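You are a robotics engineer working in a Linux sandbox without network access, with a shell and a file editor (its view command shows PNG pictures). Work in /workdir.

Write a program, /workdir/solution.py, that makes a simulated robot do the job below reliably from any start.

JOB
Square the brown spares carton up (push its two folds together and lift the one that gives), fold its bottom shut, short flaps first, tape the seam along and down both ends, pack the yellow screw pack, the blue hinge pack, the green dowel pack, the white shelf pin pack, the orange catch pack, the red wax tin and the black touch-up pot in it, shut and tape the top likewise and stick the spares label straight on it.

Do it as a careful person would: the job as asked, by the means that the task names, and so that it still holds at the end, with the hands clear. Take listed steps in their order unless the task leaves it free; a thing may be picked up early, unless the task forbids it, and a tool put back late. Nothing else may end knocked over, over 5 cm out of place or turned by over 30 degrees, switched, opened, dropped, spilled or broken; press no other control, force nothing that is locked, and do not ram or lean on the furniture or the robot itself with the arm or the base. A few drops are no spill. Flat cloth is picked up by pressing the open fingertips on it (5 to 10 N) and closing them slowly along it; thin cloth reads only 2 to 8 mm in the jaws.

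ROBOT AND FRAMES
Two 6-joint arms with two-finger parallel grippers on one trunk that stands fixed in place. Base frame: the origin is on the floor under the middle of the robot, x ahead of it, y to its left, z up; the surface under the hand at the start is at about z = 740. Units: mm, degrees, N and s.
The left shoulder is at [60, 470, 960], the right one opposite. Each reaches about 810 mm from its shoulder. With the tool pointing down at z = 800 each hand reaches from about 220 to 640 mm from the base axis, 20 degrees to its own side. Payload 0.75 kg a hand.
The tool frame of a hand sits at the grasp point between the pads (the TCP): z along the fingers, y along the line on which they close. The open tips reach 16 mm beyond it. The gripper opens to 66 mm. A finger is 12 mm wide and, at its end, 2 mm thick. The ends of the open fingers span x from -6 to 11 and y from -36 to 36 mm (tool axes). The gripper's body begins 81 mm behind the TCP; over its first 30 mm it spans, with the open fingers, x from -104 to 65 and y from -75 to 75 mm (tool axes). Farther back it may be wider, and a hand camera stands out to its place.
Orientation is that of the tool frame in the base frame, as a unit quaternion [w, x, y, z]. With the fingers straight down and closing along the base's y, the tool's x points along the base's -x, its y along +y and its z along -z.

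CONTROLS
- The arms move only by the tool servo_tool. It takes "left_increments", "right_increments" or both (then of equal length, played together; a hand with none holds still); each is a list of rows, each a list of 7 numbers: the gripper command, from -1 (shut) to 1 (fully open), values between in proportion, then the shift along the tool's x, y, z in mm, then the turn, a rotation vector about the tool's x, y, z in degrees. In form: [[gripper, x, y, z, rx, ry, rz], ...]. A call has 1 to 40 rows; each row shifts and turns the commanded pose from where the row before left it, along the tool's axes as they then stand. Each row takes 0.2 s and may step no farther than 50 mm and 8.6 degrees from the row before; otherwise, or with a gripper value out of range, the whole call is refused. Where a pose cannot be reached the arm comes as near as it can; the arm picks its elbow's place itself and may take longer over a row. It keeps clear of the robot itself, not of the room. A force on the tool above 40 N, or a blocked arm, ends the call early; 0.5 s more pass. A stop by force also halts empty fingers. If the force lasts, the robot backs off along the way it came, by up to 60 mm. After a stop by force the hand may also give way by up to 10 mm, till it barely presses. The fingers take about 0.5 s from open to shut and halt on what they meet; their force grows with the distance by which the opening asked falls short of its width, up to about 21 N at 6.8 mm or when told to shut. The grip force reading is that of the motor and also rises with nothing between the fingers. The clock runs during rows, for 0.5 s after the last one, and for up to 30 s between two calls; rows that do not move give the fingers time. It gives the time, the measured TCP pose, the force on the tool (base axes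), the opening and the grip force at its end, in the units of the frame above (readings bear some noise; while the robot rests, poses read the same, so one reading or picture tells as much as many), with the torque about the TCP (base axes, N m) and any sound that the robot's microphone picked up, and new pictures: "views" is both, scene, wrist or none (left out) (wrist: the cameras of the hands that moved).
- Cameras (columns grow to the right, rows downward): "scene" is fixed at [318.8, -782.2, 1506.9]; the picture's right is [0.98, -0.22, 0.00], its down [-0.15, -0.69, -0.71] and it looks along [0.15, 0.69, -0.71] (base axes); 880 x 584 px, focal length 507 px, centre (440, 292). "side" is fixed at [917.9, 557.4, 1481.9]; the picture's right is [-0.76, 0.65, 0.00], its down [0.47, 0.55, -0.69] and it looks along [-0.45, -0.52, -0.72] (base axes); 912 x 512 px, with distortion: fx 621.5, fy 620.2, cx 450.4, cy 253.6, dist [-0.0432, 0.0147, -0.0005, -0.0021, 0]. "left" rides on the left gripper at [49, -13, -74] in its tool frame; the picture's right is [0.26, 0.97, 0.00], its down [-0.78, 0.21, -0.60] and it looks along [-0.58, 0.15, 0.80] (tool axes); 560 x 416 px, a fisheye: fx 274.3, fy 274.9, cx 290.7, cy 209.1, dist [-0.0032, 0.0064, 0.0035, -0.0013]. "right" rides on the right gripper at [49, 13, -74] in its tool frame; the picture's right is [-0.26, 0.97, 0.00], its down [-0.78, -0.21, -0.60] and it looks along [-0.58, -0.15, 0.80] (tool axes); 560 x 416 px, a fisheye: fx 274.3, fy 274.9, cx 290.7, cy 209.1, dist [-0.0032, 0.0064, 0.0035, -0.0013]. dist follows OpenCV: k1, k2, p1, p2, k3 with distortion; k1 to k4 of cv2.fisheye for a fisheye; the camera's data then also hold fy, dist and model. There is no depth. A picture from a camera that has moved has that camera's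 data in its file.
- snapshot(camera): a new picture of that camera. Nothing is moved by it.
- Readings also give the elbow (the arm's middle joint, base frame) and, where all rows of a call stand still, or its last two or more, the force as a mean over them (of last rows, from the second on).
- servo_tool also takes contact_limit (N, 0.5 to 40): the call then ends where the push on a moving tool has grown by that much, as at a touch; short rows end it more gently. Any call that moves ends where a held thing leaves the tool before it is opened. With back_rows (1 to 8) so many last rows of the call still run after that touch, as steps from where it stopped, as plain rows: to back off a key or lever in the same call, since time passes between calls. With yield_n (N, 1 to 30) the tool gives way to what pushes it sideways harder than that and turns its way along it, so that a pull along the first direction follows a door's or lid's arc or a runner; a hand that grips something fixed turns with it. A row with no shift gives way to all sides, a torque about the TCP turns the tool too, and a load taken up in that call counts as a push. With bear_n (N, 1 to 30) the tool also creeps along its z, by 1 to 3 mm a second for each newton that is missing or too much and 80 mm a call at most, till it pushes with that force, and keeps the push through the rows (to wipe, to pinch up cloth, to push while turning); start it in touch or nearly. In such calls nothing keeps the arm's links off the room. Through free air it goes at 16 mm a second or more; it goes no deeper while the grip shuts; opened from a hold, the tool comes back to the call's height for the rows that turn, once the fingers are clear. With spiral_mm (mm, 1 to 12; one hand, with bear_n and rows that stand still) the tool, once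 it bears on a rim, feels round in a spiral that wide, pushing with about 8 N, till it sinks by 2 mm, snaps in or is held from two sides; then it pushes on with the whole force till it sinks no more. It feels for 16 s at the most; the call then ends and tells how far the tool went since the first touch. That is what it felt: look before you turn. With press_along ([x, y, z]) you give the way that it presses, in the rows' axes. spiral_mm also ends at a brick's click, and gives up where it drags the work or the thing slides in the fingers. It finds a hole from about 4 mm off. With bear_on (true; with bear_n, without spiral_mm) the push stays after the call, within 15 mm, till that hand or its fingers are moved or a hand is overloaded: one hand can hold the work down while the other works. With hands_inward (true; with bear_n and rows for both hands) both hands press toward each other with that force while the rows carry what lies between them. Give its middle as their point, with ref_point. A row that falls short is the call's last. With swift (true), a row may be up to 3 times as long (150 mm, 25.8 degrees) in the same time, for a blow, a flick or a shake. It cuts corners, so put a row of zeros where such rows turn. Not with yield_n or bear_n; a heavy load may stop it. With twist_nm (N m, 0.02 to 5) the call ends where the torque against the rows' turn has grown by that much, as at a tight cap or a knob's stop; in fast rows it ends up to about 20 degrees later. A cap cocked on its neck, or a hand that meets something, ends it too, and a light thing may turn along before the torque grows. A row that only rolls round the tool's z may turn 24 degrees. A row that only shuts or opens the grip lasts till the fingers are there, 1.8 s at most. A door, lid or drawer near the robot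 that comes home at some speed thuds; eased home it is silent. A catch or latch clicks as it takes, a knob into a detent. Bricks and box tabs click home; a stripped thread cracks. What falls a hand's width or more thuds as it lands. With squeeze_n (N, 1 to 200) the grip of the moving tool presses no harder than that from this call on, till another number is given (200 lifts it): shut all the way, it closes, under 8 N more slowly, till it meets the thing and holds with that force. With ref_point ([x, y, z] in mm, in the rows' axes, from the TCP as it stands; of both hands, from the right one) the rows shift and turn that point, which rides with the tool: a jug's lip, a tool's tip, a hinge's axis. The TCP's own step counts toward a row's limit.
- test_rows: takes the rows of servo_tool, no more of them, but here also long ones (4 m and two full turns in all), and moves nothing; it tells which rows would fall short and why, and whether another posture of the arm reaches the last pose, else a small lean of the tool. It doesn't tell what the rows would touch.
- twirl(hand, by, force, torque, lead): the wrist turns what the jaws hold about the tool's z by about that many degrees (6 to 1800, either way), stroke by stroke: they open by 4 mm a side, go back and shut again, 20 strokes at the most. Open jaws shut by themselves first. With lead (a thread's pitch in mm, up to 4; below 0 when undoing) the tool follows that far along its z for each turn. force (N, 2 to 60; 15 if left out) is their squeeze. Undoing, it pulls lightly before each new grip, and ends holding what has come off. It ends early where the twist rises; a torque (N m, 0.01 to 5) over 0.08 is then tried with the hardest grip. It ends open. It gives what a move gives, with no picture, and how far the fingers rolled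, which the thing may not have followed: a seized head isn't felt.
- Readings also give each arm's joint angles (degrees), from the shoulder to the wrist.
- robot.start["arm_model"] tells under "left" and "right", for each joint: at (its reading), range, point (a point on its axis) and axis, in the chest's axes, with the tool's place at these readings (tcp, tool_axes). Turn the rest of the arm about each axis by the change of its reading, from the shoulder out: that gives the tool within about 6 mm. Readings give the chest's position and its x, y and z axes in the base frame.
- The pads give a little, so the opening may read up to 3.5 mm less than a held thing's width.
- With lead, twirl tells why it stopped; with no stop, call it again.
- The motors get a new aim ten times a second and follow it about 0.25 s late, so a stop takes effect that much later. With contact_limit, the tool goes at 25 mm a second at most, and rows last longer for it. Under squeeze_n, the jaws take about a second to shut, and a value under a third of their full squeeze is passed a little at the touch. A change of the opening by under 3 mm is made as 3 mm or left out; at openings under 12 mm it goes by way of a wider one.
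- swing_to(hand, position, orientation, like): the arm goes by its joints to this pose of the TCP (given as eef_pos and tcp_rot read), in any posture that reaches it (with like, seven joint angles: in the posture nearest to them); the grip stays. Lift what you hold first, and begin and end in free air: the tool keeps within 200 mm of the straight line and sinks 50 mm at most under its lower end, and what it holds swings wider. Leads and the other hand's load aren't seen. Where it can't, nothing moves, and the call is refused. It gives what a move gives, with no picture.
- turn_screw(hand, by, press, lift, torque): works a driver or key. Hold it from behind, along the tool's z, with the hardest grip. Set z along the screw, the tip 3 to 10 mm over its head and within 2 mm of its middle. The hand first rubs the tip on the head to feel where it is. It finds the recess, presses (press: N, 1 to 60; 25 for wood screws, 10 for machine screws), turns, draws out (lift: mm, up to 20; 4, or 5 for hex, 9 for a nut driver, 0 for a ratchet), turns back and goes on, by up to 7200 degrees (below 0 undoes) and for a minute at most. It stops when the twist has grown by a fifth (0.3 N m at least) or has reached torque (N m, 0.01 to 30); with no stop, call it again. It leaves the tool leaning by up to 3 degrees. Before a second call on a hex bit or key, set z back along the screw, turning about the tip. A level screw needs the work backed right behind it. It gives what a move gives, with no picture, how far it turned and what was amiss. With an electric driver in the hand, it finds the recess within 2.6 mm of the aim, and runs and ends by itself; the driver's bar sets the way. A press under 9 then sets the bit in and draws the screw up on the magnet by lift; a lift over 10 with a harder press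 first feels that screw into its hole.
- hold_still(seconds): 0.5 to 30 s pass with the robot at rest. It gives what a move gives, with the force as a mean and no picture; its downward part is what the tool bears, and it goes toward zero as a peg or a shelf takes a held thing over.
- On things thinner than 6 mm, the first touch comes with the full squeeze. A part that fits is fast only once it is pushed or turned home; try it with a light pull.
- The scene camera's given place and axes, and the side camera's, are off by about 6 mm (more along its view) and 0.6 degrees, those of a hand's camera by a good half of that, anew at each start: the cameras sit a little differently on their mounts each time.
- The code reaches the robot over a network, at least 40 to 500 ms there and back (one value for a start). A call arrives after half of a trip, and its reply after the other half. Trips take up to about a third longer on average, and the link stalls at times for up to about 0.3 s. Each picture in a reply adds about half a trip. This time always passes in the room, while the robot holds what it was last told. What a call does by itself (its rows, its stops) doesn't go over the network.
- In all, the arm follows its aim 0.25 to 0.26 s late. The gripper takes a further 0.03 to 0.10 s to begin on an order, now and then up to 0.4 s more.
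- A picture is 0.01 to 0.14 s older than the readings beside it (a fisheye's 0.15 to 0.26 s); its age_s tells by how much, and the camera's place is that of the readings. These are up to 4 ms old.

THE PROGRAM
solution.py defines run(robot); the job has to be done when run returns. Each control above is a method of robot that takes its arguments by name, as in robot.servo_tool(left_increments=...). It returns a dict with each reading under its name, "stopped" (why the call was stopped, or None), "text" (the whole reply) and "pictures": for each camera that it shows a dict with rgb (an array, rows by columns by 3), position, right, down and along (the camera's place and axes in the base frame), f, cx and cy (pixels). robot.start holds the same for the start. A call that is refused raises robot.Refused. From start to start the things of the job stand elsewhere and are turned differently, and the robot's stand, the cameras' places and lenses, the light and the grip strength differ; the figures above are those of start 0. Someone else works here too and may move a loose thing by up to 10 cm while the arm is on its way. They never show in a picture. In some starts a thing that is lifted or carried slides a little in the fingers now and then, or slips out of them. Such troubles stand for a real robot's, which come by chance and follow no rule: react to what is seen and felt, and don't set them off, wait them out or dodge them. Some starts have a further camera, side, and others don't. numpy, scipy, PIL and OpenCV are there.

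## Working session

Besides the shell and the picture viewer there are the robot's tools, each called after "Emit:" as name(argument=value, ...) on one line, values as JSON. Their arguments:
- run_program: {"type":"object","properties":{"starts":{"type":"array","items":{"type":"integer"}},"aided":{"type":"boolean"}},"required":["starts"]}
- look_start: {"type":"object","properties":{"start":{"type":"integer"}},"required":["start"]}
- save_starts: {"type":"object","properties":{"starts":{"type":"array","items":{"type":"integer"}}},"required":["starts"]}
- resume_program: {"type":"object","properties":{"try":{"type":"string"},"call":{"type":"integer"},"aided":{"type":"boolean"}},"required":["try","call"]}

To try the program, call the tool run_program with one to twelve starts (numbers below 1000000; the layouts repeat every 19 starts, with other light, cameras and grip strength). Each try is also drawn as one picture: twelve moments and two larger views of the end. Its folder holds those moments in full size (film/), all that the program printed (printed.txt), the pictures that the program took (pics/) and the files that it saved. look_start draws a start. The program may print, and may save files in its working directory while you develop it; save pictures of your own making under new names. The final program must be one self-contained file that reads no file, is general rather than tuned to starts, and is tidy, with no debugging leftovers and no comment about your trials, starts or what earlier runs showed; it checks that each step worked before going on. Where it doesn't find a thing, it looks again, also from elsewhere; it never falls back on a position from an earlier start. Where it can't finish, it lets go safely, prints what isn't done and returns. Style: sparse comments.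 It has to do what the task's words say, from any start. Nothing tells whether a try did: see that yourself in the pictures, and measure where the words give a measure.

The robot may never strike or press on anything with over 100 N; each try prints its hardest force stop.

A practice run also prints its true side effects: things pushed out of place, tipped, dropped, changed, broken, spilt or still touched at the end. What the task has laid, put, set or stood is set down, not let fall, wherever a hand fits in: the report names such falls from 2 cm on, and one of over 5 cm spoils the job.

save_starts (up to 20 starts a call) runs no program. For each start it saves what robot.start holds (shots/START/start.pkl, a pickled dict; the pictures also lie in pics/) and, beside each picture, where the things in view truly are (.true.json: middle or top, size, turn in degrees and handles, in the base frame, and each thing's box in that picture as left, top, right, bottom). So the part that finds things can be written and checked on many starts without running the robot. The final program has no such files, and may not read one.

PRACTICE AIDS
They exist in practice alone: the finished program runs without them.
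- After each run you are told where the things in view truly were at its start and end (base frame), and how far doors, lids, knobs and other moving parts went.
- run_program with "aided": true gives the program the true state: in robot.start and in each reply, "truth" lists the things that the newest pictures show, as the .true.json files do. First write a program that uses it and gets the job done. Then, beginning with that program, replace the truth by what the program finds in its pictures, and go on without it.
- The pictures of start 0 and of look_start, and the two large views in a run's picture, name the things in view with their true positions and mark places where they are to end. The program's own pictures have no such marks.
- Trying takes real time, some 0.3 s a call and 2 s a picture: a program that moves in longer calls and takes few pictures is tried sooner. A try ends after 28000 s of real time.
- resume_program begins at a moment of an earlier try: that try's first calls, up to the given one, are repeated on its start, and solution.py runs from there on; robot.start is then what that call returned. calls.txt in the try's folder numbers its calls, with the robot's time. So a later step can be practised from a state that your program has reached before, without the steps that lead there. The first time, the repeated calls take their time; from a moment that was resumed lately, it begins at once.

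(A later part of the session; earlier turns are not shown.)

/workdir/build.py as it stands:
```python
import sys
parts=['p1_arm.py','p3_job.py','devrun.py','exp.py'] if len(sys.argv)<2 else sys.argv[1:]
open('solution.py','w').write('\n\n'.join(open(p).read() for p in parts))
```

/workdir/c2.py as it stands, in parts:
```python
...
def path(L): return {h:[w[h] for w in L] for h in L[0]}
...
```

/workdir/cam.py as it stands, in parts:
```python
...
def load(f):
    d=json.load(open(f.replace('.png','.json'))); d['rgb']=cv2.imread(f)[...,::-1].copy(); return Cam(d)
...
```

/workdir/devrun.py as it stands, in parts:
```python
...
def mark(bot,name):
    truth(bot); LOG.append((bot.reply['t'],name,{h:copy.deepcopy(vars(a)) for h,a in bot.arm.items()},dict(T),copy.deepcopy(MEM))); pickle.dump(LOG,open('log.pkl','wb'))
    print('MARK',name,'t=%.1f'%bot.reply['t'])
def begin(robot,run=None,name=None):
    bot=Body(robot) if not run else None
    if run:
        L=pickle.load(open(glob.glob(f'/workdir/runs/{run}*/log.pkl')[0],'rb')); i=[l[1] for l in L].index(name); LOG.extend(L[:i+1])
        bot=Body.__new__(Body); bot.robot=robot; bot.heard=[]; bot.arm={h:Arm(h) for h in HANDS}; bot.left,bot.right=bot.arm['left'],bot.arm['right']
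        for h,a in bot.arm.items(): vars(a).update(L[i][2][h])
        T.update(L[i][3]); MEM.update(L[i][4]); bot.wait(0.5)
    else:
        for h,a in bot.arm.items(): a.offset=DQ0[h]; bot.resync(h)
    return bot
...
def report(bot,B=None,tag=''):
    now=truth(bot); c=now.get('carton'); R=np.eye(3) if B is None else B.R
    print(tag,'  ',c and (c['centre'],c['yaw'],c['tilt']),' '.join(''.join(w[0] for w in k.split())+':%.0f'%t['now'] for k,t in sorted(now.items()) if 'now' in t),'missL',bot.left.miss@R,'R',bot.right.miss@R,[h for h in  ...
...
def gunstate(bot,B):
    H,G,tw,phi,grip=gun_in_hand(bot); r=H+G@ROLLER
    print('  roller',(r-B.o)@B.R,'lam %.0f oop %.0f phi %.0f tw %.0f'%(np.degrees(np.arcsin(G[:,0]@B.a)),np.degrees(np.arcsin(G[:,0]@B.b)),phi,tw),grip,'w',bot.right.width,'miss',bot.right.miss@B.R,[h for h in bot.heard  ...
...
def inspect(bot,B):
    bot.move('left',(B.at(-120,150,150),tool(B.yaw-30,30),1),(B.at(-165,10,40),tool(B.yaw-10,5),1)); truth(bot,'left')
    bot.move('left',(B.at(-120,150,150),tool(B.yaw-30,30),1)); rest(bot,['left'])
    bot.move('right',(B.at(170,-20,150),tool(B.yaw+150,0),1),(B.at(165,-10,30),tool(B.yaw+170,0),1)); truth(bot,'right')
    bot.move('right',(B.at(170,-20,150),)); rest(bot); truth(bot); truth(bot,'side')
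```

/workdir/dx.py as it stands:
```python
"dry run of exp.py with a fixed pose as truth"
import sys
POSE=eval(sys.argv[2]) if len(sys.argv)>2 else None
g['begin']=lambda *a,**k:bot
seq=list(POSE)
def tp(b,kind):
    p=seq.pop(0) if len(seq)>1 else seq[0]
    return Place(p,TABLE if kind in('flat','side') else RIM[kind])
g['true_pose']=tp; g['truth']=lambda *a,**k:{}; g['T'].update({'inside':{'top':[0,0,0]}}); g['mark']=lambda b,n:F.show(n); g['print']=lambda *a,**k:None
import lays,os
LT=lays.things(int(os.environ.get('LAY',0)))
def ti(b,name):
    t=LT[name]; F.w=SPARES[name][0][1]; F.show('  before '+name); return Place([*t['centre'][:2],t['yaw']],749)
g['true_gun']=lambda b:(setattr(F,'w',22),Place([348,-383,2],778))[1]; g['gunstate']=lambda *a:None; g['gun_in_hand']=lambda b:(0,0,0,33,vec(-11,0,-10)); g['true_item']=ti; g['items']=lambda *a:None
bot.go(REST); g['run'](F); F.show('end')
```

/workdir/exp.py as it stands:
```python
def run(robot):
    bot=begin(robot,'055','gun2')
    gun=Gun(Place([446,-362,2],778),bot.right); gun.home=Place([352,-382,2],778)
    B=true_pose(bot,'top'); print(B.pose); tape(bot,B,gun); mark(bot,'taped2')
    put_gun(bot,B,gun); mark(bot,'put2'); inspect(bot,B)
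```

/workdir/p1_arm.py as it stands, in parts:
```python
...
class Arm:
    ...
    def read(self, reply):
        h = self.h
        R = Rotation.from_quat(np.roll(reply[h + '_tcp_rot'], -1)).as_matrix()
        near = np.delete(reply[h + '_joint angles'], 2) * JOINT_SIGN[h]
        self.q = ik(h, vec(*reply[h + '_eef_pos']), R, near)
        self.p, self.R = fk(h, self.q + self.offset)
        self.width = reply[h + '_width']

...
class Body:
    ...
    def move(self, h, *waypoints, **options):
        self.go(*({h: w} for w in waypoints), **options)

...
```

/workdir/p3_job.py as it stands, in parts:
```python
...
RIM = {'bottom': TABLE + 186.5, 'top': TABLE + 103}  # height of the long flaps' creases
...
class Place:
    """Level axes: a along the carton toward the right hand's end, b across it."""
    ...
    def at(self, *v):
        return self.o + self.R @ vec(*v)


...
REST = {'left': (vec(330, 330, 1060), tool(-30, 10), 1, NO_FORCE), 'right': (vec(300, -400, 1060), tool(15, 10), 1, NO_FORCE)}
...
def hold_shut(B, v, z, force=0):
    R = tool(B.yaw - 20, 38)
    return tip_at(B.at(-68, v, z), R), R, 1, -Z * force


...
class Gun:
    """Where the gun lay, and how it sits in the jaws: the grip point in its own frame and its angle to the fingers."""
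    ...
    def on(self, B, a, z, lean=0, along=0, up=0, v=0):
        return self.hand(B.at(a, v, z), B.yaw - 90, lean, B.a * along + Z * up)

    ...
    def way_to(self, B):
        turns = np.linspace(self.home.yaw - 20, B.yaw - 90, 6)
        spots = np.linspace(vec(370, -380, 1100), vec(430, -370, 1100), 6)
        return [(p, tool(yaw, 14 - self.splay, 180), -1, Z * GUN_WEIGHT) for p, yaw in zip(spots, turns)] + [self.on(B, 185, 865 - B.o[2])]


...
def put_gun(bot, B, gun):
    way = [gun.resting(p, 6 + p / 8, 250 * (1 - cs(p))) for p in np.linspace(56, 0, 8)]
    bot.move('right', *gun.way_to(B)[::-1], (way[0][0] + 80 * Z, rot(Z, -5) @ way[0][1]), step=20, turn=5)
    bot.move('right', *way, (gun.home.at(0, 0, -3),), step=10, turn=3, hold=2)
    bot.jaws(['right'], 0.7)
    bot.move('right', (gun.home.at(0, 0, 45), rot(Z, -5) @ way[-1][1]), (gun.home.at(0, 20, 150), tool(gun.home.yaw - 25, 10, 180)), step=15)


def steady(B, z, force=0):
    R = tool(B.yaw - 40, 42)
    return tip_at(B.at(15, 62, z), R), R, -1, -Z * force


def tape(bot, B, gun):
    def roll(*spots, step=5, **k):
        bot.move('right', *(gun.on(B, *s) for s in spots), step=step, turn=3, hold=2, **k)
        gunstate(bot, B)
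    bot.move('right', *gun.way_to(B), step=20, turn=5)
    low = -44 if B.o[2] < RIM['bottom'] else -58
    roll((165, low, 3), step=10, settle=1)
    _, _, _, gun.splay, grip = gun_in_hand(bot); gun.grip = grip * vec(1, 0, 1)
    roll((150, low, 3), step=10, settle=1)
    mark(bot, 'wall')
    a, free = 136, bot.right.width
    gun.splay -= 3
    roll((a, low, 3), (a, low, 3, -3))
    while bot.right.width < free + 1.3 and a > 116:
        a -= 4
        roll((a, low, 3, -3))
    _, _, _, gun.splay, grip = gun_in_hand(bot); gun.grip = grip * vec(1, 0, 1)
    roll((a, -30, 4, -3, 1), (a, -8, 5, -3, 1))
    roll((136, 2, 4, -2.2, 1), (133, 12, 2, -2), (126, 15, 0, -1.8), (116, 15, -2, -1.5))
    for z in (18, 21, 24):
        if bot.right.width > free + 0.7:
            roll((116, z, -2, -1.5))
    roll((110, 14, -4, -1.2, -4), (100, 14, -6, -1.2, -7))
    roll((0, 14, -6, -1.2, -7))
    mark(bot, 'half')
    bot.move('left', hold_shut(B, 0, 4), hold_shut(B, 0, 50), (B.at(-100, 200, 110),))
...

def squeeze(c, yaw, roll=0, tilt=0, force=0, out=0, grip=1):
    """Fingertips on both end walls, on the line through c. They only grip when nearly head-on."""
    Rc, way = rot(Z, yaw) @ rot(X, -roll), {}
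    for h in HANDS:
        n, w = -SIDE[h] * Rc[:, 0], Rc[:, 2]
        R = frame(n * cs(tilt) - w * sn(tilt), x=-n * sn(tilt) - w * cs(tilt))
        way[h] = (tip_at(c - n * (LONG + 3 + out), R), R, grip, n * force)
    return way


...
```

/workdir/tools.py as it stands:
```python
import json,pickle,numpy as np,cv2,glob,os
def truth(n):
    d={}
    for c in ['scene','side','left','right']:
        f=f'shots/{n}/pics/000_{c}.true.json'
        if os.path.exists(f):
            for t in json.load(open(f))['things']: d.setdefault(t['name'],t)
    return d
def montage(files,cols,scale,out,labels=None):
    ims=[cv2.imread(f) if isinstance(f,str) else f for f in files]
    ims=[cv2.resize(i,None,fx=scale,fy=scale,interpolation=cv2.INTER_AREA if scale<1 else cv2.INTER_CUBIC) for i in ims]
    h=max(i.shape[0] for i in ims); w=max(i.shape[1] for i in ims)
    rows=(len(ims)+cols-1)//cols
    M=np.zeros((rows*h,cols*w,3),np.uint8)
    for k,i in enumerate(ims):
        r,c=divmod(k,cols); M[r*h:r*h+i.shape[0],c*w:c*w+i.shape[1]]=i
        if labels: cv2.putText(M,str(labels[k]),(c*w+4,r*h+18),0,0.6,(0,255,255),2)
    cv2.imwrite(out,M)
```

```bash
cd /workdir; cat sh.py cam.py; cat ba.py; cat old/an2.py; cat lays.py
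```

```text
import sys
from tools import *
# sh.py run cols scale  n_cam:x0,y0,x1,y1 ...
d=glob.glob('runs/'+sys.argv[1]+'*')[0]+'/pics/'; cols=int(sys.argv[2]); W=int(sys.argv[3]); ims=[]; lab=[]
for a in sys.argv[4:]:
    cam,idx,box=(a.split(':')+['',''])[:3]; fs=sorted(f for f in glob.glob(d+'*_'+cam+'.png') if not os.path.basename(f).startswith('000'))
    for i in (map(int,idx.split(',')) if idx else range(len(fs))):
        im=cv2.imread(fs[i])
        if box: x0,y0,x1,y1=map(int,box.split(',')); im=im[y0:y1,x0:x1]
        s=W/im.shape[1]; ims.append((255*(cv2.resize(im,None,fx=s,fy=s,interpolation=cv2.INTER_CUBIC if s>1 else cv2.INTER_AREA)/255.)**0.75).astype(np.uint8)); lab.append(os.path.basename(fs[i])[:-4])
montage(ims,cols,1,'v/a.png',lab)
import numpy as np,cv2,json
from kin import *
class Cam:
    def __init__(s,d):
        s.p=np.array(d['position'],float); s.R=Rot.from_matrix(np.column_stack([d['right'],d['down'],d['along']])).as_matrix()
        s.f=np.array([d['f'],d.get('fy',d['f'])]); s.c=np.array([d['cx'],d['cy']]); s.model=d.get('model'); s.k=np.array(d.get('dist',[0]*5),float); s.rgb=d.get('rgb')
    def proj(s,P):
        P=np.asarray(P,float); v=(P-s.p)@s.R; k=s.k
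        if s.model=='fisheye':
            r=np.hypot(v[...,0],v[...,1])+1e-9; t=np.arctan2(r,v[...,2]); t2=t*t
            u=v[...,:2]*(t*(1+t2*(k[0]+t2*(k[1]+t2*(k[2]+t2*k[3]))))/r)[...,None]
        else:
            u=v[...,:2]/np.maximum(v[...,2:],1e-3); x,y=u[...,0],u[...,1]; r2=np.minimum(x*x+y*y,3); g=1+r2*(k[0]+r2*(k[1]+r2*k[4]))
            u=np.stack([x*g+2*k[2]*x*y+k[3]*(r2+2*x*x),y*g+k[2]*(r2+2*y*y)+2*k[3]*x*y],-1)
        return u*s.f+s.c
    def ray(s,uv):
        u=(np.asarray(uv,float)-s.c)/s.f; k=s.k
        if s.model=='fisheye':
            d=np.linalg.norm(u,axis=-1)+1e-9; t=d.copy()
            for _ in range(6):
                t2=t*t; t=d/(1+t2*(k[0]+t2*(k[1]+t2*(k[2]+t2*k[3]))))
            v=np.concatenate([u*(np.sin(t)/d)[...,None],np.cos(t)[...,None]],-1)
        else:
            w=u.copy()
            for _ in range(6):
                x,y=w[...,0],w[...,1]; r2=x*x+y*y; g=1+r2*(k[0]+r2*(k[1]+r2*k[4]))
                w=(u-np.stack([2*k[2]*x*y+k[3]*(r2+2*x*x),k[2]*(r2+2*y*y)+2*k[3]*x*y],-1))/g[...,None]
            v=np.concatenate([w,np.ones_like(w[...,:1])],-1); v/=np.linalg.norm(v,axis=-1,keepdims=True)
        return v@s.R.T
    def at(s,uv,z):
        r=s.ray(uv); return s.p+r*((z-s.p[2])/r[...,2])[...,None]
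    def top(s,z,x0,x1,y0,y1,res=1.):
        "top view: x up, y left"
        xs=np.arange(x1,x0,-res); ys=np.arange(y1,y0,-res); G=np.stack([*np.meshgrid(xs,ys,indexing='ij'),np.full((len(xs),len(ys)),z)],-1)
        u=s.proj(G).astype(np.float32); return cv2.remap(s.rgb,u[...,0],u[...,1],cv2.INTER_CUBIC)
def load(f):
    d=json.load(open(f.replace('.png','.json'))); d['rgb']=cv2.imread(f)[...,::-1].copy(); return Cam(d)
def grid(im,x1,y1,res,step=50):
    im=im[...,::-1].copy(); h,w=im.shape[:2]
    for x in range(int(x1//step*step),int(x1-h*res),-step):
        r=int((x1-x)/res); cv2.line(im,(0,r),(w,r),(255,255,0),1); cv2.putText(im,str(x),(2,r-2),0,0.4,(255,255,255))
    for y in range(int(y1//step*step),int(y1-w*res),-step):
        c=int((y1-y)/res); cv2.line(im,(c,0),(c,h),(255,255,0),1); cv2.putText(im,str(y),(c+2,12),0,0.4,(255,255,255))
    return im
import sys,pickle,time
from cam import *
from dev import ik,SH
from scipy.sparse import lil_matrix,coo_matrix
import scipy.sparse as sp
from scipy.sparse.linalg import spsolve
from scipy.sparse.csgraph import connected_components
np.set_printoptions(precision=2,suppress=True,linewidth=200)
run=sys.argv[1]
start,out=pickle.load(open(f'runs/{run}/cal.pkl','rb'))
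cams=[Cam(start['pictures'][c]) for c in('scene','side')]+[Cam(o[2]) for o in out]
masks={}
for h in SH:
    st=np.array([o[2]['rgb'].max(2) for o in out if o[0]==h]); m=(np.percentile(st,80,axis=0)<75).astype(np.uint8)
    masks[h]=1-cv2.dilate(m,np.ones((9,9),np.uint8))
sift=cv2.SIFT_create(1500,contrastThreshold=0.008); F=[]
res=1.2; x1,y1=800,750
for i,c in enumerate(cams):
    xs=np.arange(x1,230,-res); ys=np.arange(y1,-620,-res); G=np.stack([*np.meshgrid(xs,ys,indexing='ij'),np.full((len(xs),len(ys)),750.)],-1)
    u=c.proj(G).astype(np.float32); g=cv2.GaussianBlur(cv2.cvtColor(c.rgb,cv2.COLOR_RGB2GRAY),(0,0),0.6)
    m=masks[out[i-2][0]] if i>1 else np.ones(g.shape,np.uint8)
    im=cv2.remap(g,u[...,0],u[...,1],cv2.INTER_CUBIC,borderMode=cv2.BORDER_REPLICATE); mm=cv2.remap(m,u[...,0],u[...,1],cv2.INTER_NEAREST)
    if i>1: mm[np.linalg.norm(G-c.p,axis=2)>2.0*(c.p[2]-745)]=0
    mm=cv2.erode(mm,np.ones((9,9),np.uint8))
    k,d=sift.detectAndCompute(im,mm); pts=np.array([a.pt for a in k]); keep=np.array([a.size for a in k])<25
    W=np.c_[x1-pts[:,1]*res,y1-pts[:,0]*res,np.full(len(pts),750.)][keep]; F.append((W,c.proj(W),d[keep],np.array([a.angle for a in k])[keep]))
off=np.cumsum([0]+[len(f[0]) for f in F]); E=[]
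for i in range(len(F)):
    for j in range(i):
        a,b=F[i],F[j]; D=np.sqrt(np.maximum((a[2]**2).sum(1)[:,None]+(b[2]**2).sum(1)[None]-2*a[2]@b[2].T,0))
        near=(np.abs(a[0][:,None,0]-b[0][None,:,0])<60)&(np.abs(a[0][:,None,1]-b[0][None,:,1])<60)&(np.abs((a[3][:,None]-b[3][None]+180)%360-180)<25)
        D[~near]=1e4; o=np.argsort(D,1)[:,:2]; r=np.arange(len(D)); ok=(D[r,o[:,0]]<0.7*D[r,o[:,1]])&(D[r,o[:,0]]<220)
        if ok.sum()<12: continue
        H,inl=cv2.findHomography(a[0][ok,:2],b[0][o[ok,0],:2],cv2.RANSAC,6)
        if H is None or inl.sum()<10: continue
        inl=inl.ravel()>0; E+=list(zip(off[i]+r[ok][inl],off[j]+o[ok,0][inl]))
E=np.array(E); n,lab=connected_components(coo_matrix((np.ones(len(E)),(E[:,0],E[:,1])),shape=(off[-1],off[-1])),directed=False)
ci=np.concatenate([[i]*len(f[0]) for i,f in enumerate(F)]); UV=np.concatenate([f[1] for f in F]); WW=np.concatenate([f[0] for f in F])
cnt=np.bincount(lab); dup=np.bincount(lab[np.unique(lab*100+ci,return_index=True)[1]],minlength=n)<cnt
sel=(cnt[lab]>=3)&~dup[lab]; ci,UV,WW=ci[sel],UV[sel],WW[sel]; _,pi=np.unique(lab[sel],return_inverse=True)
P=np.stack([np.bincount(pi,WW[:,k])/np.bincount(pi) for k in range(3)],1); print(len(P),len(ci),np.bincount(ci))
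ray=np.zeros((len(ci),3))
for i,c in enumerate(cams): ray[ci==i]=c.ray(UV[ci==i])@c.R
Cp=np.array([c.p for c in cams]); CR=np.array([c.R for c in cams]); Cp0,CR0=Cp.copy(),CR.copy(); fo=np.array([c.f[0] for c in cams])[ci]; N=len(cams)
def skew(v):
    S=np.zeros(v.shape+(3,)); S[...,0,1]=-v[...,2];S[...,0,2]=v[...,1];S[...,1,0]=v[...,2];S[...,1,2]=-v[...,0];S[...,2,0]=-v[...,1];S[...,2,1]=v[...,0]; return S
for it in range(30):
    d=P[pi]-Cp[ci]; L=np.linalg.norm(d,axis=1); e=d/L[:,None]; rw=np.einsum('nij,nj->ni',CR[ci],ray); r=(e-rw)*fo[:,None]
    rn=np.linalg.norm(r,axis=1); s=max(0.5,10*0.75**it); w=1/np.sqrt(1+(rn/s)**2)/0.5
    JP=(np.eye(3)-e[:,:,None]*e[:,None])/L[:,None,None]*(fo*w)[:,None,None]; JR=skew(rw)*(fo*w)[:,None,None]
    rows=np.arange(len(ci)*3).reshape(-1,3,1)+np.zeros((1,1,3),int); k=np.arange(3)[None,None]+np.zeros((1,3,1),int)
    J=coo_matrix((np.r_[JP.ravel(),-JP.ravel(),JR.ravel()],(np.r_[rows.ravel(),rows.ravel(),rows.ravel()],np.r_[(6*N+3*pi[:,None,None]+k).ravel(),(6*ci[:,None,None]+k).ravel(),(6*ci[:,None,None]+3+k).ravel()])),shape=(len(ci)*3,6*N+3*len(P))).tocsr()
    pw=np.r_[np.tile([1/5]*3+[150]*3,2),np.tile([1/30]*3+[10]*3,N-2),np.tile([1e-4,1e-4,1/200],len(P))]
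    pr=np.r_[np.c_[Cp-Cp0,Rot.from_matrix(CR@CR0.transpose(0,2,1)).as_rotvec()].ravel(),((P-750)*[0,0,1]).ravel()]
    dx=spsolve((J.T@J+sp.diags(pw**2+1e-6)).tocsc(),-(J.T@(r*w[:,None]).ravel()+pw**2*pr))
    c=dx[:6*N].reshape(-1,6); Cp+=c[:,:3]; CR=Rot.from_rotvec(c[:,3:]).as_matrix()@CR; P+=dx[6*N:].reshape(-1,3)
print('res',np.percentile(rn,[50,75,90])); print(np.histogram(P[:,2],np.arange(725,800,3)))
pickle.dump((Cp,CR,Cp0,CR0,P,np.bincount(ci)),open(f'runs/{run}/ba.pkl','wb'))
import sys,pickle
from cam import *
from dev import ik,SH
np.set_printoptions(precision=2,suppress=True,linewidth=220)
def skew(v): return np.array([[0,-v[2],v[1]],[v[2],0,-v[0]],[-v[1],v[0],0]])
for run in ['013_start0','013_start4']:
  start,out=pickle.load(open(f'runs/{run}/cal.pkl','rb')); Cp,CR,Cp0,CR0,P,cnt=pickle.load(open(f'runs/{run}/ba.pkl','rb'))
  for mode in ['off','grav','grav+lash','grav+dir']:
    A_=[];B=[];W=[]
    for i,o in enumerate(out):
        if cnt[i+2]<45: continue
        h=o[0]; m=Model(start['arm_model'][h]); k=0 if h=='left' else 1
        r=o[1]; q=np.array(r[h+'_joint angles'])[m.idx]; p=np.array(r[h+'_eef_pos']); R=q2R(r[h+'_tcp_rot']); pf,Rf,PP,A=m.fk(q); c=Cp0[i+2]
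        J=np.r_[np.cross(A,c-PP).T*np.pi/180,A.T]
        ms=[(1,0.8,(PP[1]+PP[2])/2),(2,0.7,(PP[2]+PP[4])/2),(4,0.9,p-R[:,2]*110-R[:,0]*15)]
        tq=np.array([sum(A[j]@np.cross((x-PP[j])/1000,[0,0,-9.8*w]) for jj,w,x in ms if max(jj,2 if jj==2 else jj)>=j or jj==4) for j in range(6)])
        e=np.r_[Cp[i+2]-c,Rot.from_matrix(CR[i+2]@CR0[i+2].T).as_rotvec(degrees=True)]
        a=np.zeros((6,7+24+12))
        a[:3,:3]=np.eye(3); a[:3,3:6]=-skew(c-[450,0,750])*np.pi/180; a[3:,3:6]=np.eye(3); a[:3,6]=(c-[450,0,750])/100
        a[:,7+12*k:13+12*k]=J; a[:3,13+12*k:16+12*k]=R; a[3:,16+12*k:19+12*k]=R
        if 'grav' in mode: a[:,31:37]=J*tq
        if 'lash' in mode: a[:,37:43]=J*np.tanh(tq/0.05)
        if 'dir' in mode: a[:,37:43]=J*np.tanh((ik(h,*o[3])-q)/0.2)
        w=np.r_[[1]*3,[5]*3]; A_.append(a*w[:,None]); B.append(e*w)
    A_=np.vstack(A_);B=np.concatenate(B); pr=np.diag(np.r_[[1/8]*3,[2]*3,1,([1/3]*6+[1/3]*3+[2]*3)*2,[1]*12])
    x=np.linalg.lstsq(np.vstack([A_,pr]),np.r_[B,np.zeros(43)],rcond=None)[0]; r=(B-A_@x).reshape(-1,6)/w
    print(run,mode,'rms',r.std(0)); print('   gauge',x[:7],'L',x[7:19],'R',x[19:31]); print('   ',x[31:37],x[37:])
import json,glob,numpy as np
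def things(n):
    T={}
    for f in glob.glob(f'shots/{n}/pics/*.true.json'):
        d=json.load(open(f)); d=d if isinstance(d,list) else d.get('things',d)
        for t in d: T[t['name']]=t
    return T
if __name__=='__main__':
  for n in range(6,19):
    T=things(n)
    g=lambda k:next((t for nm,t in T.items() if k in nm),None)
    s=f'{n:2d} '
    c=T.get('brown spares carton'); s+='C(%d,%d,%d) '%(*c['centre'][:2],c['yaw']) if c else 'C? '
    for k in ('yellow','green','orange','black','blue','white','wax'):
        t=g(k); s+=k[:2]+('(%d,%d,%d) '%(*t['centre'][:2],t['yaw']) if t else '? ')
    t=g('spares label'); s+='L(%d,%d,%d)'%(*t['centre'][:2],t['yaw']) if t else ''
    print(s)
```

```bash
cd /workdir; python - <<'E'
import cv2,numpy as np
d='runs/056_start0/pics/'
a=[cv2.imread(d+f) for f in('536_left.png','540_right.png')]
s=cv2.imread(d+'543_scene.png')[150:450,300:700]; t=cv2.imread(d+'544_side.png')[50:350,200:600]
g=lambda im:(255*(im/255.)**0.75).astype(np.uint8)
top=np.hstack([cv2.resize(g(x),(700,520),interpolation=cv2.INTER_CUBIC) for x in a]); bot=np.hstack([cv2.resize(g(x),(700,525),interpolation=cv2.INTER_CUBIC) for x in(s,t)])
cv2.imwrite('v/a.png',np.vstack([top,bot]))
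E
```

```text
(no output)
```

View /workdir/v/a.png

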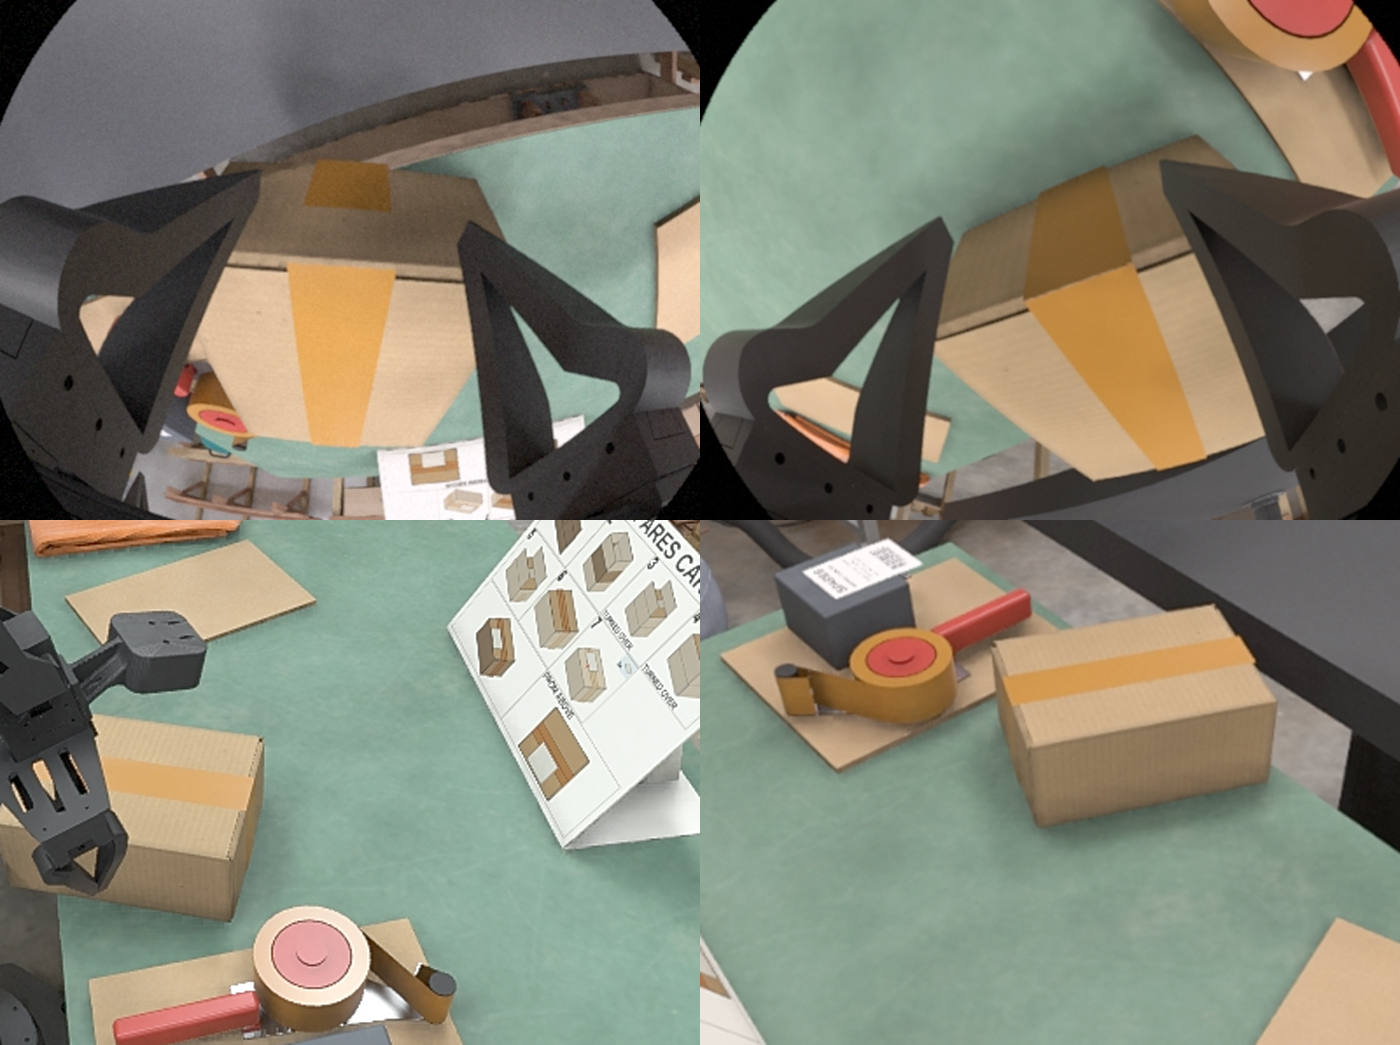

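```bash
cd /workdir; grep -n -B1 -A3 " 997.6 s" runs/056_start0/calls.txt; python - <<'E'
s=open('p3_job.py').read()
a=s.index("    roll((a, -30, 4, -3, 1), (a, -8, 5, -3, 1))"); b=s.index("def squeeze(")
s=s[:a]+'''    roll((a, -30, 4, -3, 1), (a, -12, 5, -3, 1))
    roll((140, -10, 3), (144, 8, 0))
    roll((136, 25, -3), (112, 25, -6))
    roll((112, 14, -6), (112, 14, -6, 0, -7))
    roll((100, 14, -6, -1.2, -7), (0, 14, -6, -1.2, -7))
    mark(bot, 'half')
    bot.move('left', hold_shut(B, 0, 4), hold_shut(B, 0, 50), (B.at(-100, 200, 110),))
    roll((-85, 14, -6, -1.2, -7))
    bot.move('left', (B.at(-20, 200, 110), steady(B, 0)[1], -1), steady(B, 50))
    bot.move('left', steady(B, 3), steady(B, 3, 12), step=8)
    mark(bot, 'end')
    finish(bot, B, gun, roll)


def finish(bot, B, gun, roll):
    low = -46 if B.o[2] < RIM['bottom'] else -62
    roll((-106, 14, -6, -1.2, -7))
    roll((-112, 14, -6, 0, -2), (-116, 24, -6))
    roll((-130, 24, 20), (-140, 18, 40))
    roll((-148, 4, 54), (-148, -18, 54))
    gun.splay += 2
    roll((-134, -18, 54), (-134, -18, 54, 3))
    roll((-134, -30, 54, 3, -1))
    roll((-134, low, 54, 3, -1))
    mark(bot, 'down')
    roll((-134, low, 45, 3, 0))
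    roll((-134, low, 35, 2, 0))
    roll((-165, low + 5, 30))
    report(bot, B)
    bot.move('left', steady(B, 3), steady(B, 70), (B.at(-20, 200, 110),), REST['left'])
    bot.move('right', gun.on(B, -170, 45, 5), gun.on(B, -20, 45, 0, v=-60), gun.on(B, 170, 45, 0, v=-130), step=20, turn=5)


'''+s[b:]
s=s.replace('''def tape(bot, B, gun):
    def roll(*spots, step=5, **k):
        bot.move('right', *(gun.on(B, *s) for s in spots), step=step, turn=3, hold=2, **k)
        gunstate(bot, B)
    bot.move('right', *gun.way_to(B), step=20, turn=5)
    low = -44 if B.o[2] < RIM['bottom'] else -58
    roll((165, low, 3), step=10, settle=1)
''','''def tape(bot, B, gun, again=False):
    def roll(*spots, step=5, **k):
        bot.move('right', *(gun.on(B, *s) for s in spots), step=step, turn=3, hold=2, **k)
        gunstate(bot, B)
    low = -44 if B.o[2] < RIM['bottom'] else -58
    if not again:
        bot.move('right', *gun.way_to(B), step=20, turn=5)
        roll((165, low, 3), step=10, settle=1)
''')
open('p3_job.py','w').write(s)
open('exp.py','w').write('''def run(robot):
    bot=begin(robot,'056','wall')
    gun=Gun(Place([352,-382,2],778),bot.right)
    B=Place([348.6,-128.5,-24],RIM['top']); tape(bot,B,gun,True); mark(bot,'taped2')
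    put_gun(bot,B,gun); mark(bot,'put2'); inspect(bot,B)
''')
E
python build.py; python dry.py dx.py "[[349,-128,-24]]" 2>&1 | tail -8
```

```text
413-413 996.2 s servo_tool
414:414 997.6 s servo_tool
415-415 998.0 s snapshot
416-416 998.6 s snapshot
417-417 1001.3 s servo_tool
wall t11 n3 ('l' 42 -25 -1 96 0 84 -22) ('r' 39 53 21 71 -1 87 51) plat/table (262, 359) (238, 326)
half t34 n14 ('r' 37 22 19 56 25 79 -42) plat/table (331, 333)
end t49 n18 ('l' 8 -58 38 81 -13 18 18) ('r' 51 48 -3 91 16 61 -21) plat/table (61, 109) (291, 385)
down t74 n26 ('r' 35 113 27 78 -64 91 38) plat/table (103, 196)
taped2 t93 n31 ('l' 8 -58 37 80 -13 18 18) ('r' 41 110 27 89 -67 85 46) plat/table (115, 208) (134, 129)
put2 t116 n36 ('r' 8 14 4 102 -3 60 -167) plat/table (67, 103)
end t136 n42 ('l' 31 -76 39 63 3 73 -43) ('r' 25 30 31 46 0 101 -116) plat/table (50, 215) (203, 207)
```

Emit:
resume_program(try="runs/056_start0", call=414, aided=true)

```text
start 0: the program crashed; ended at 1031 s after 21 calls; force stops 1, the hardest at 40 N; side effects: sp gun is still touched; sp carton back top is still touched; sp carton front top is still touched; picture: runs/057_start0/film.png
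truly, at the start (base frame, mm): brown spares carton middle [405.0, 20.0, 742.0], turned -95.0 degrees; yellow screw pack middle [386.0, 237.0, 766.0], turned -67.0 degrees; brown spares carton inside top [361.0, 23.0, 828.0], turned -95.0 degrees; blue hinge pack middle [354.0, 331.0, 762.0], turned -74.0 degrees; green dowel pack middle [462.0, 262.0, 769.0], turned -76.0 degrees; white shelf pin pack middle [430.0, 357.0, 764.0], turned -65.0 degrees; orange catch pack middle [538.0, 287.0, 763.0], turned -69.0 degrees; red wax tin middle [511.0, 384.0, 761.0], turned -71.0 degrees; black touch-up pot middle [612.0, 317.0, 769.0], turned -71.0 degrees; spares label middle [436.0, -502.0, 824.0], turned -90.0 degrees; brown spares carton back bottom flap middle [297.0, -141.0, 752.0], turned to 0.0 degrees (shut 90.0, open 0.0); brown spares carton back wall middle [390.0, -150.0, 752.0], turned to 178.0 degrees (shut 90.0, open 0.0); brown spares carton front bottom flap middle [312.0, 28.0, 742.0], turned to 0.0 degrees (shut 90.0, open 0.0); brown spares carton right bottom flap middle [297.0, -177.0, 745.0], turned to -0.0 degrees (shut 90.0, open 0.0); brown spares carton left bottom flap middle [319.0, 62.0, 749.0], turned to 0.0 degrees (shut 90.0, open 0.0); brown spares carton right wall middle [387.0, -185.0, 745.0], turned to 2.0 degrees (shut 90.0, open 0.0)
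truly, at the end (base frame, mm): brown spares carton middle [382.0, -52.0, 792.0], turned -23.0 degrees; blue hinge pack middle [293.0, -76.0, 760.0], turned 158.0 degrees; green dowel pack middle [367.0, -93.0, 765.0], turned -21.0 degrees; spares label middle [436.0, -502.0, 824.0], turned -90.0 degrees; brown spares carton left top flap middle [276.0, -102.0, 839.0], turned to 89.6 degrees (shut 90.0, open 0.0); brown spares carton front top flap middle [365.0, -92.0, 845.0], turned to 86.9 degrees (shut 90.0, open 0.0); brown spares carton left wall middle [236.0, -85.0, 792.0], turned to 89.8 degrees (shut 90.0, open 0.0); brown spares carton back top flap middle [332.0, -173.0, 845.0], turned to 87.8 degrees (shut 90.0, open 0.0); brown spares carton left bottom flap middle [276.0, -102.0, 745.0], turned to 89.7 degrees (shut 90.0, open 0.0); brown spares carton back wall middle [315.0, -213.0, 792.0], turned to 90.2 degrees (shut 90.0, open 0.0); red carton tape gun middle [471.0, -203.0, 922.0], turned -21.0 degrees; brown spares carton front bottom flap middle [365.0, -92.0, 742.0], turned to 90.0 degrees (shut 90.0, open 0.0); brown spares carton right top flap middle [421.0, -163.0, 839.0], turned to 89.6 degrees (shut 90.0, open 0.0); brown spares carton right wall middle [461.0, -180.0, 792.0], turned to 89.8 degrees (shut 90.0, open 0.0); tape gun board middle [440.0, -432.0, 744.0], turned -90.0 degrees; label feeder middle [462.0, -502.0, 786.0], turned -90.0 degrees
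truly, parts that move: brown spares carton back bottom flap turns from 90 (shut) to 0 (open) degrees: 0 at the start, 0 to 0 on the way, 0 at the end; brown spares carton back wall turns from 90 (shut) to 0 (open) degrees: 178 at the start, 90.1 to 178 on the way, 90.2 at the end; brown spares carton front bottom flap turns from 90 (shut) to 0 (open) degrees: 0 at the start, 0 to 90 on the way, 90 at the end; brown spares carton right bottom flap turns from 90 (shut) to 0 (open) degrees: -0 at the start, -0 to -0 on the way, -0 at the end; brown spares carton left bottom flap turns from 90 (shut) to 0 (open) degrees: 0 at the start, 0 to 89.7 on the way, 89.7 at the end; brown spares carton right wall turns from 90 (shut) to 0 (open) degrees: 2 at the start, 2 to 89.9 on the way, 89.8 at the end; brown spares carton left top flap turns from 90 (shut) to 0 (open) degrees: 90 at the start, 89.6 to 90 on the way, 89.6 at the end; brown spares carton front top flap turns from 90 (shut) to 0 (open) degrees: 90.3 at the start, 86.9 to 90.3 on the way, 86.9 at the end
  roller [147.7  -7.4 -90.6] lam 5 oop -2 phi 33 tw -0 [-10.3   1.   -9. ] w 21.8 miss [-11.2   2.9 -46.3] []
MARK wall t=1003.7
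  roller [139.3 -12.6 -88.8] lam 7 oop -1 phi 30 tw 7 [-11.6   3.3  -9.4] w 23.2 miss [ -4.   -2.5 -42.4] ['rip']
  roller [138.3 -10.7 -62. ] lam 8 oop -0 phi 31 tw 7 [-11.1   3.   -9.2] w 23.7 miss [ -3.2  -5.8 -49.7] ['rip', 'rip']
  roller [138.6   0.4 -49. ] lam 2 oop -0 phi 30 tw 1 [-13.5   1.5  -9.4] w 21.8 miss [-15.5   6.5 -54.3] []
  roller [139.1  -4.2 -38. ] lam 2 oop -0 phi 30 tw 6 [-13.4   3.   -9.3] w 22.7 miss [ -6.4   1.7 -55.8] []
  roller [138.2  -5.5 -66. ] lam 3 oop -2 phi 30 tw 4 [-14.1   2.8  -9.4] w 22.4 miss [-11.7   6.2 -72.1] []
  roller [151.8 -16.2 -62.8] lam 25 oop 1 phi 30 tw 27 [-22.2   1.2  -8.4] w 44.6 miss [ 14.9 -16.3 -73. ] ['rip']
MARK half t=1028.4
Traceback (most recent call last):
  File "solution.py", line 726, in run
    B=Place([348.6,-128.5,-24],RIM['top']); tape(bot,B,gun,True); mark(bot,'taped2')
                                            ~~~~^^^^^^^^^^^^^^^^
  File "solution.py", line 557, in tape
    bot.move('left', hold_shut(B, 0, 4), hold_shut(B, 0, 50), (B.at(-100, 200, 110),))
    ~~~~~~~~^^^^^^^^^^^^^^^^^^^^^^^^^^^^^^^^^^^^^^^^^^^^^^^^^^^^^^^^^^^^^^^^^^^^^^^^^^
  File "solution.py", line 264, in move
    self.go(*({h: w} for w in waypoints), **options)
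    ~~~~~~~^^^^^^^^^^^^^^^^^^^^^^^^^^^^^^^^^^^^^^^^^
  File "solution.py", line 251, in go
    self.send({h: r + self.still(h, hold) for h, r in rows.items()}, **options)
    ~~~~~~~~~^^^^^^^^^^^^^^^^^^^^^^^^^^^^^^^^^^^^^^^^^^^^^^^^^^^^^^^^^^^^^^^^^^
  File "solution.py", line 235, in send
    raise Stuck(reply['stopped'])
<run_path>.Stuck: stopped in row 3 (left hand): the force on the tool passed its limit at 40 N (the readings are from after the stop); the commanded pose is now the measured one
```

```bash
cd /workdir; sed -i "s/i=\[l\[1\] for l in L\].index(name);/i=max(k for k,l in enumerate(L) if l[1]==name);/" devrun.py; python - <<'E'
import pickle
print([(l[1],l[0]) for l in pickle.load(open('runs/056_start0/log.pkl','rb'))])
E
python build.py
```

```text
[('dragged', 18.6), ('square', 74.8), ('stood', 104.6), ('short', 140.9), ('carried', 169.9), ('long', 222.6), ('gun', 246.4), ('wall', 263.9), ('half', 293.4), ('end', 312.7), ('down', 347.1), ('taped', 371.6), ('put', 406.1), ('slid', 432.6), ('laid', 463.9), ('turned', 499.5), ('spread2', 550.6), ('packed', 820.0), ('short2', 863.8), ('carried2', 900.2), ('long2', 955.1), ('gun2', 978.0), ('wall', 997.6), ('half', 1019.9), ('end', 1036.7), ('down', 1070.5), ('taped2', 1094.8), ('put2', 1120.7)]
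```

Emit:
resume_program(try="runs/056_start0", call=414, aided=true)

```text
start 0: the program ran to its end; ended at 1153 s after 69 calls; force stops 0; side effects: none; picture: runs/058_start0/film.png
truly, at the start (base frame, mm): brown spares carton middle [405.0, 20.0, 742.0], turned -95.0 degrees; yellow screw pack middle [386.0, 237.0, 766.0], turned -67.0 degrees; brown spares carton inside top [361.0, 23.0, 828.0], turned -95.0 degrees; blue hinge pack middle [354.0, 331.0, 762.0], turned -74.0 degrees; green dowel pack middle [462.0, 262.0, 769.0], turned -76.0 degrees; white shelf pin pack middle [430.0, 357.0, 764.0], turned -65.0 degrees; orange catch pack middle [538.0, 287.0, 763.0], turned -69.0 degrees; red wax tin middle [511.0, 384.0, 761.0], turned -71.0 degrees; black touch-up pot middle [612.0, 317.0, 769.0], turned -71.0 degrees; spares label middle [436.0, -502.0, 824.0], turned -90.0 degrees; brown spares carton back bottom flap middle [297.0, -141.0, 752.0], turned to 0.0 degrees (shut 90.0, open 0.0); brown spares carton back wall middle [390.0, -150.0, 752.0], turned to 178.0 degrees (shut 90.0, open 0.0); brown spares carton front bottom flap middle [312.0, 28.0, 742.0], turned to 0.0 degrees (shut 90.0, open 0.0); brown spares carton right bottom flap middle [297.0, -177.0, 745.0], turned to -0.0 degrees (shut 90.0, open 0.0); brown spares carton left bottom flap middle [319.0, 62.0, 749.0], turned to 0.0 degrees (shut 90.0, open 0.0); brown spares carton right wall middle [387.0, -185.0, 745.0], turned to 2.0 degrees (shut 90.0, open 0.0)
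truly, at the end (base frame, mm): brown spares carton middle [384.0, -49.0, 792.0], turned -24.0 degrees; spares label middle [436.0, -502.0, 824.0], turned -90.0 degrees; brown spares carton back top flap middle [332.0, -168.0, 843.0], turned to 90.2 degrees (shut 90.0, open 0.0); brown spares carton back wall middle [314.0, -208.0, 792.0], turned to 90.1 degrees (shut 90.0, open 0.0); red carton tape gun middle [449.0, -360.0, 778.0], turned 2.0 degrees; label feeder middle [462.0, -502.0, 786.0], turned -90.0 degrees; brown spares carton right top flap middle [421.0, -160.0, 839.0], turned to 90.0 degrees (shut 90.0, open 0.0); tape gun board middle [440.0, -432.0, 744.0], turned -90.0 degrees; spares board middle [484.0, 322.0, 744.0], turned -72.0 degrees; brown spares carton left top flap middle [277.0, -97.0, 839.0], turned to 90.0 degrees (shut 90.0, open 0.0); brown spares carton right wall middle [461.0, -178.0, 792.0], turned to 89.9 degrees (shut 90.0, open 0.0); brown spares carton front top flap middle [367.0, -88.0, 843.0], turned to 90.3 degrees (shut 90.0, open 0.0); brown spares carton left wall middle [238.0, -79.0, 792.0], turned to 89.9 degrees (shut 90.0, open 0.0); orange work shirt middle [423.0, 630.0, 751.0], its own corners (two of the hem, then the upper outer ends) [[580.0, 676.0, 748.0], [580.0, 584.0, 750.0], [478.0, 530.0, 750.0], [478.0, 731.0, 750.0]], the middle of its top edge [606.0, 630.0, 742.0], 29% lying open; brown spares carton front bottom flap middle [367.0, -88.0, 742.0], turned to 90.0 degrees (shut 90.0, open 0.0)
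truly, parts that move: brown spares carton back bottom flap turns from 90 (shut) to 0 (open) degrees: 0 at the start, 0 to 0 on the way, 0 at the end; brown spares carton back wall turns from 90 (shut) to 0 (open) degrees: 178 at the start, 90.1 to 178 on the way, 90.1 at the end; brown spares carton front bottom flap turns from 90 (shut) to 0 (open) degrees: 0 at the start, 0 to 90 on the way, 90 at the end; brown spares carton right bottom flap turns from 90 (shut) to 0 (open) degrees: -0 at the start, -0 to -0 on the way, -0 at the end; brown spares carton left bottom flap turns from 90 (shut) to 0 (open) degrees: 0 at the start, 0 to 89.7 on the way, 89.7 at the end; brown spares carton right wall turns from 90 (shut) to 0 (open) degrees: 2 at the start, 2 to 89.9 on the way, 89.9 at the end; brown spares carton left top flap turns from 90 (shut) to 0 (open) degrees: 90 at the start, 90 to 90.1 on the way, 90 at the end; brown spares carton front top flap turns from 90 (shut) to 0 (open) degrees: 90.3 at the start, 90.3 to 90.3 on the way, 90.3 at the end
  roller [152.6  -0.7 -44.6] lam 4 oop -0 phi 32 tw -0 [-10.3   1.5  -9.4] w 21.8 miss [-0.2 -0.7  0. ] []
MARK wall t=1001.1
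  roller [137.3  -0.6 -41.7] lam 4 oop 1 phi 28 tw 6 [-11.6   2.5 -10.5] w 23.0 miss [ 4.9 -3.1  4.9] ['rip']
  roller [138.9  -2.2 -44.8] lam 5 oop 0 phi 28 tw 7 [-11.    3.2 -10. ] w 23.2 miss [ 8.6 -3.9  1.3] []
  roller [137.3  -2.6 -13. ] lam 7 oop 0 phi 28 tw 7 [-11.3   2.7 -10.1] w 23.4 miss [ 8.6 -4.4  0.5] ['rip']
  roller [151.4   3.4  10.1] lam 2 oop 1 phi 28 tw 1 [-12.3   2.2 -11.2] w 21.8 miss [0.6 0.1 4.6] []
  roller [112.    5.3  26.9] lam -5 oop 1 phi 27 tw 1 [-13.    2.  -10.3] w 21.8 miss [-0.9  0.4  4.5] []
  roller [115.2   7.4  13.9] lam -5 oop 1 phi 27 tw -4 [-12.4   0.8 -10.3] w 22.2 miss [-0.8  3.   2.3] ['rip']
  roller [-12.6   1.8  13.6] lam -8 oop -0 phi 28 tw -3 [-12.1   1.6  -8.8] w 22.2 miss [-1.3  1.2 -1.7] ['rip', 'rip', 'rip']
MARK half t=1027.7
  roller [-99.4   1.7  13.2] lam -9 oop -0 phi 28 tw -3 [-13.2   0.3  -8.3] w 22.2 miss [-1.9  1.4 -1.6] ['rip', 'rip', 'rip']
MARK end t=1044.8
  roller [-120.4    0.    11.4] lam -8 oop -1 phi 28 tw -3 [-12.7   1.2  -8.1] w 22.1 miss [-4.4  1.5 -3.2] ['rip', 'rip']
  roller [-124.8    0.    25. ] lam -8 oop -1 phi 29 tw -2 [-12.2   0.8  -8.2] w 22.1 miss [ 1.9  1.7 -0.6] []
  roller [-130.1   -3.    25.7] lam 42 oop -2 phi 30 tw -2 [-12.2  -0.3  -5.6] w 21.9 miss [0.5 0.9 2.3] []
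  roller [-138.6   -4.    -3.7] lam 57 oop -2 phi 30 tw -2 [-12.1  -0.6  -6. ] w 21.9 miss [-0.3  0.6  4.3] []
  roller [-136.    15.8  -21.5] lam 53 oop 2 phi 27 tw -7 [-12.3  -1.   -6.5] w 23.4 miss [-3.9  1.7 -4.6] ['rip']
  roller [-135.    14.4  -28.2] lam 53 oop 2 phi 28 tw -7 [-13.   -1.3  -6.7] w 23.4 miss [-1.6  0.5  3.4] []
  roller [-135.6   16.7  -45.8] lam 53 oop 3 phi 27 tw -7 [-12.4  -0.7  -7.4] w 23.4 miss [-1.8  0.7  1.5] ['rip']
MARK down t=1076.8
  roller [-134.9   12.7  -44.9] lam 45 oop 2 phi 28 tw -7 [-13.   -0.4  -7.6] w 23.5 miss [-5.1 -0.2 -0.5] []
  roller [-136.9   13.6  -45.5] lam 35 oop 2 phi 28 tw -7 [-12.9   0.5  -7.5] w 23.7 miss [-6.3  1.   0.5] ['snap']
  roller [-174.4   10.   -48.6] lam 28 oop 1 phi 29 tw -7 [-12.8  -0.2  -6.9] w 23.4 miss [-0.8  1.6 -2.2] []
    ([384.0, -49.0, 792.0], -24.0, 90) btf:90 bw:90 fbf:90 ftf:90 lbf:90 ltf:90 lw:90 rtf:90 rw:90 missL [ 3.1 -3.2  5.6] R [-0.8  1.6 -2.2] []
MARK taped2 t=1101.2
MARK put2 t=1127.3
```

```bash
cd /workdir; cat > vv.py <<'E'
"vv.py run width cols file[:x0,y0,x1,y1] ... ; file = cam,index (negative from end) or number"
import sys,glob,cv2,numpy as np,os
d=glob.glob('runs/'+sys.argv[1]+'*')[0]+'/pics/'; W=int(sys.argv[2]); cols=int(sys.argv[3]); ims=[]
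for a in sys.argv[4:]:
    f,box=(a.split(':')+[''])[:2]; cam,*idx=f.split(',')
    fs=sorted(glob.glob(d+'*_'+cam+'.png'),key=lambda s:int(os.path.basename(s).split('_')[0]))
    for i in idx:
        im=cv2.imread(fs[int(i)])
        if box: x0,y0,x1,y1=map(int,box.split(',')); im=im[y0:y1,x0:x1]
        s=W/im.shape[1]; im=(255*(cv2.resize(im,None,fx=s,fy=s,interpolation=cv2.INTER_CUBIC if s>1 else cv2.INTER_AREA)/255.)**0.75).astype(np.uint8)
        cv2.putText(im,os.path.basename(fs[int(i)])[:-4],(4,14),0,0.5,(0,255,255),1); ims.append(im)
H=max(i.shape[0] for i in ims); ims=[np.pad(i,((0,H-i.shape[0]),(0,W-i.shape[1]),(0,0))) for i in ims]
while len(ims)%cols: ims.append(ims[0]*0)
cv2.imwrite('v/a.png',np.vstack([np.hstack(ims[i:i+cols]) for i in range(0,len(ims),cols)]))
E
python vv.py 058 500 3 left,-1 right,-1 side,-1:200,50,600,350
```

```text
(no output)
```

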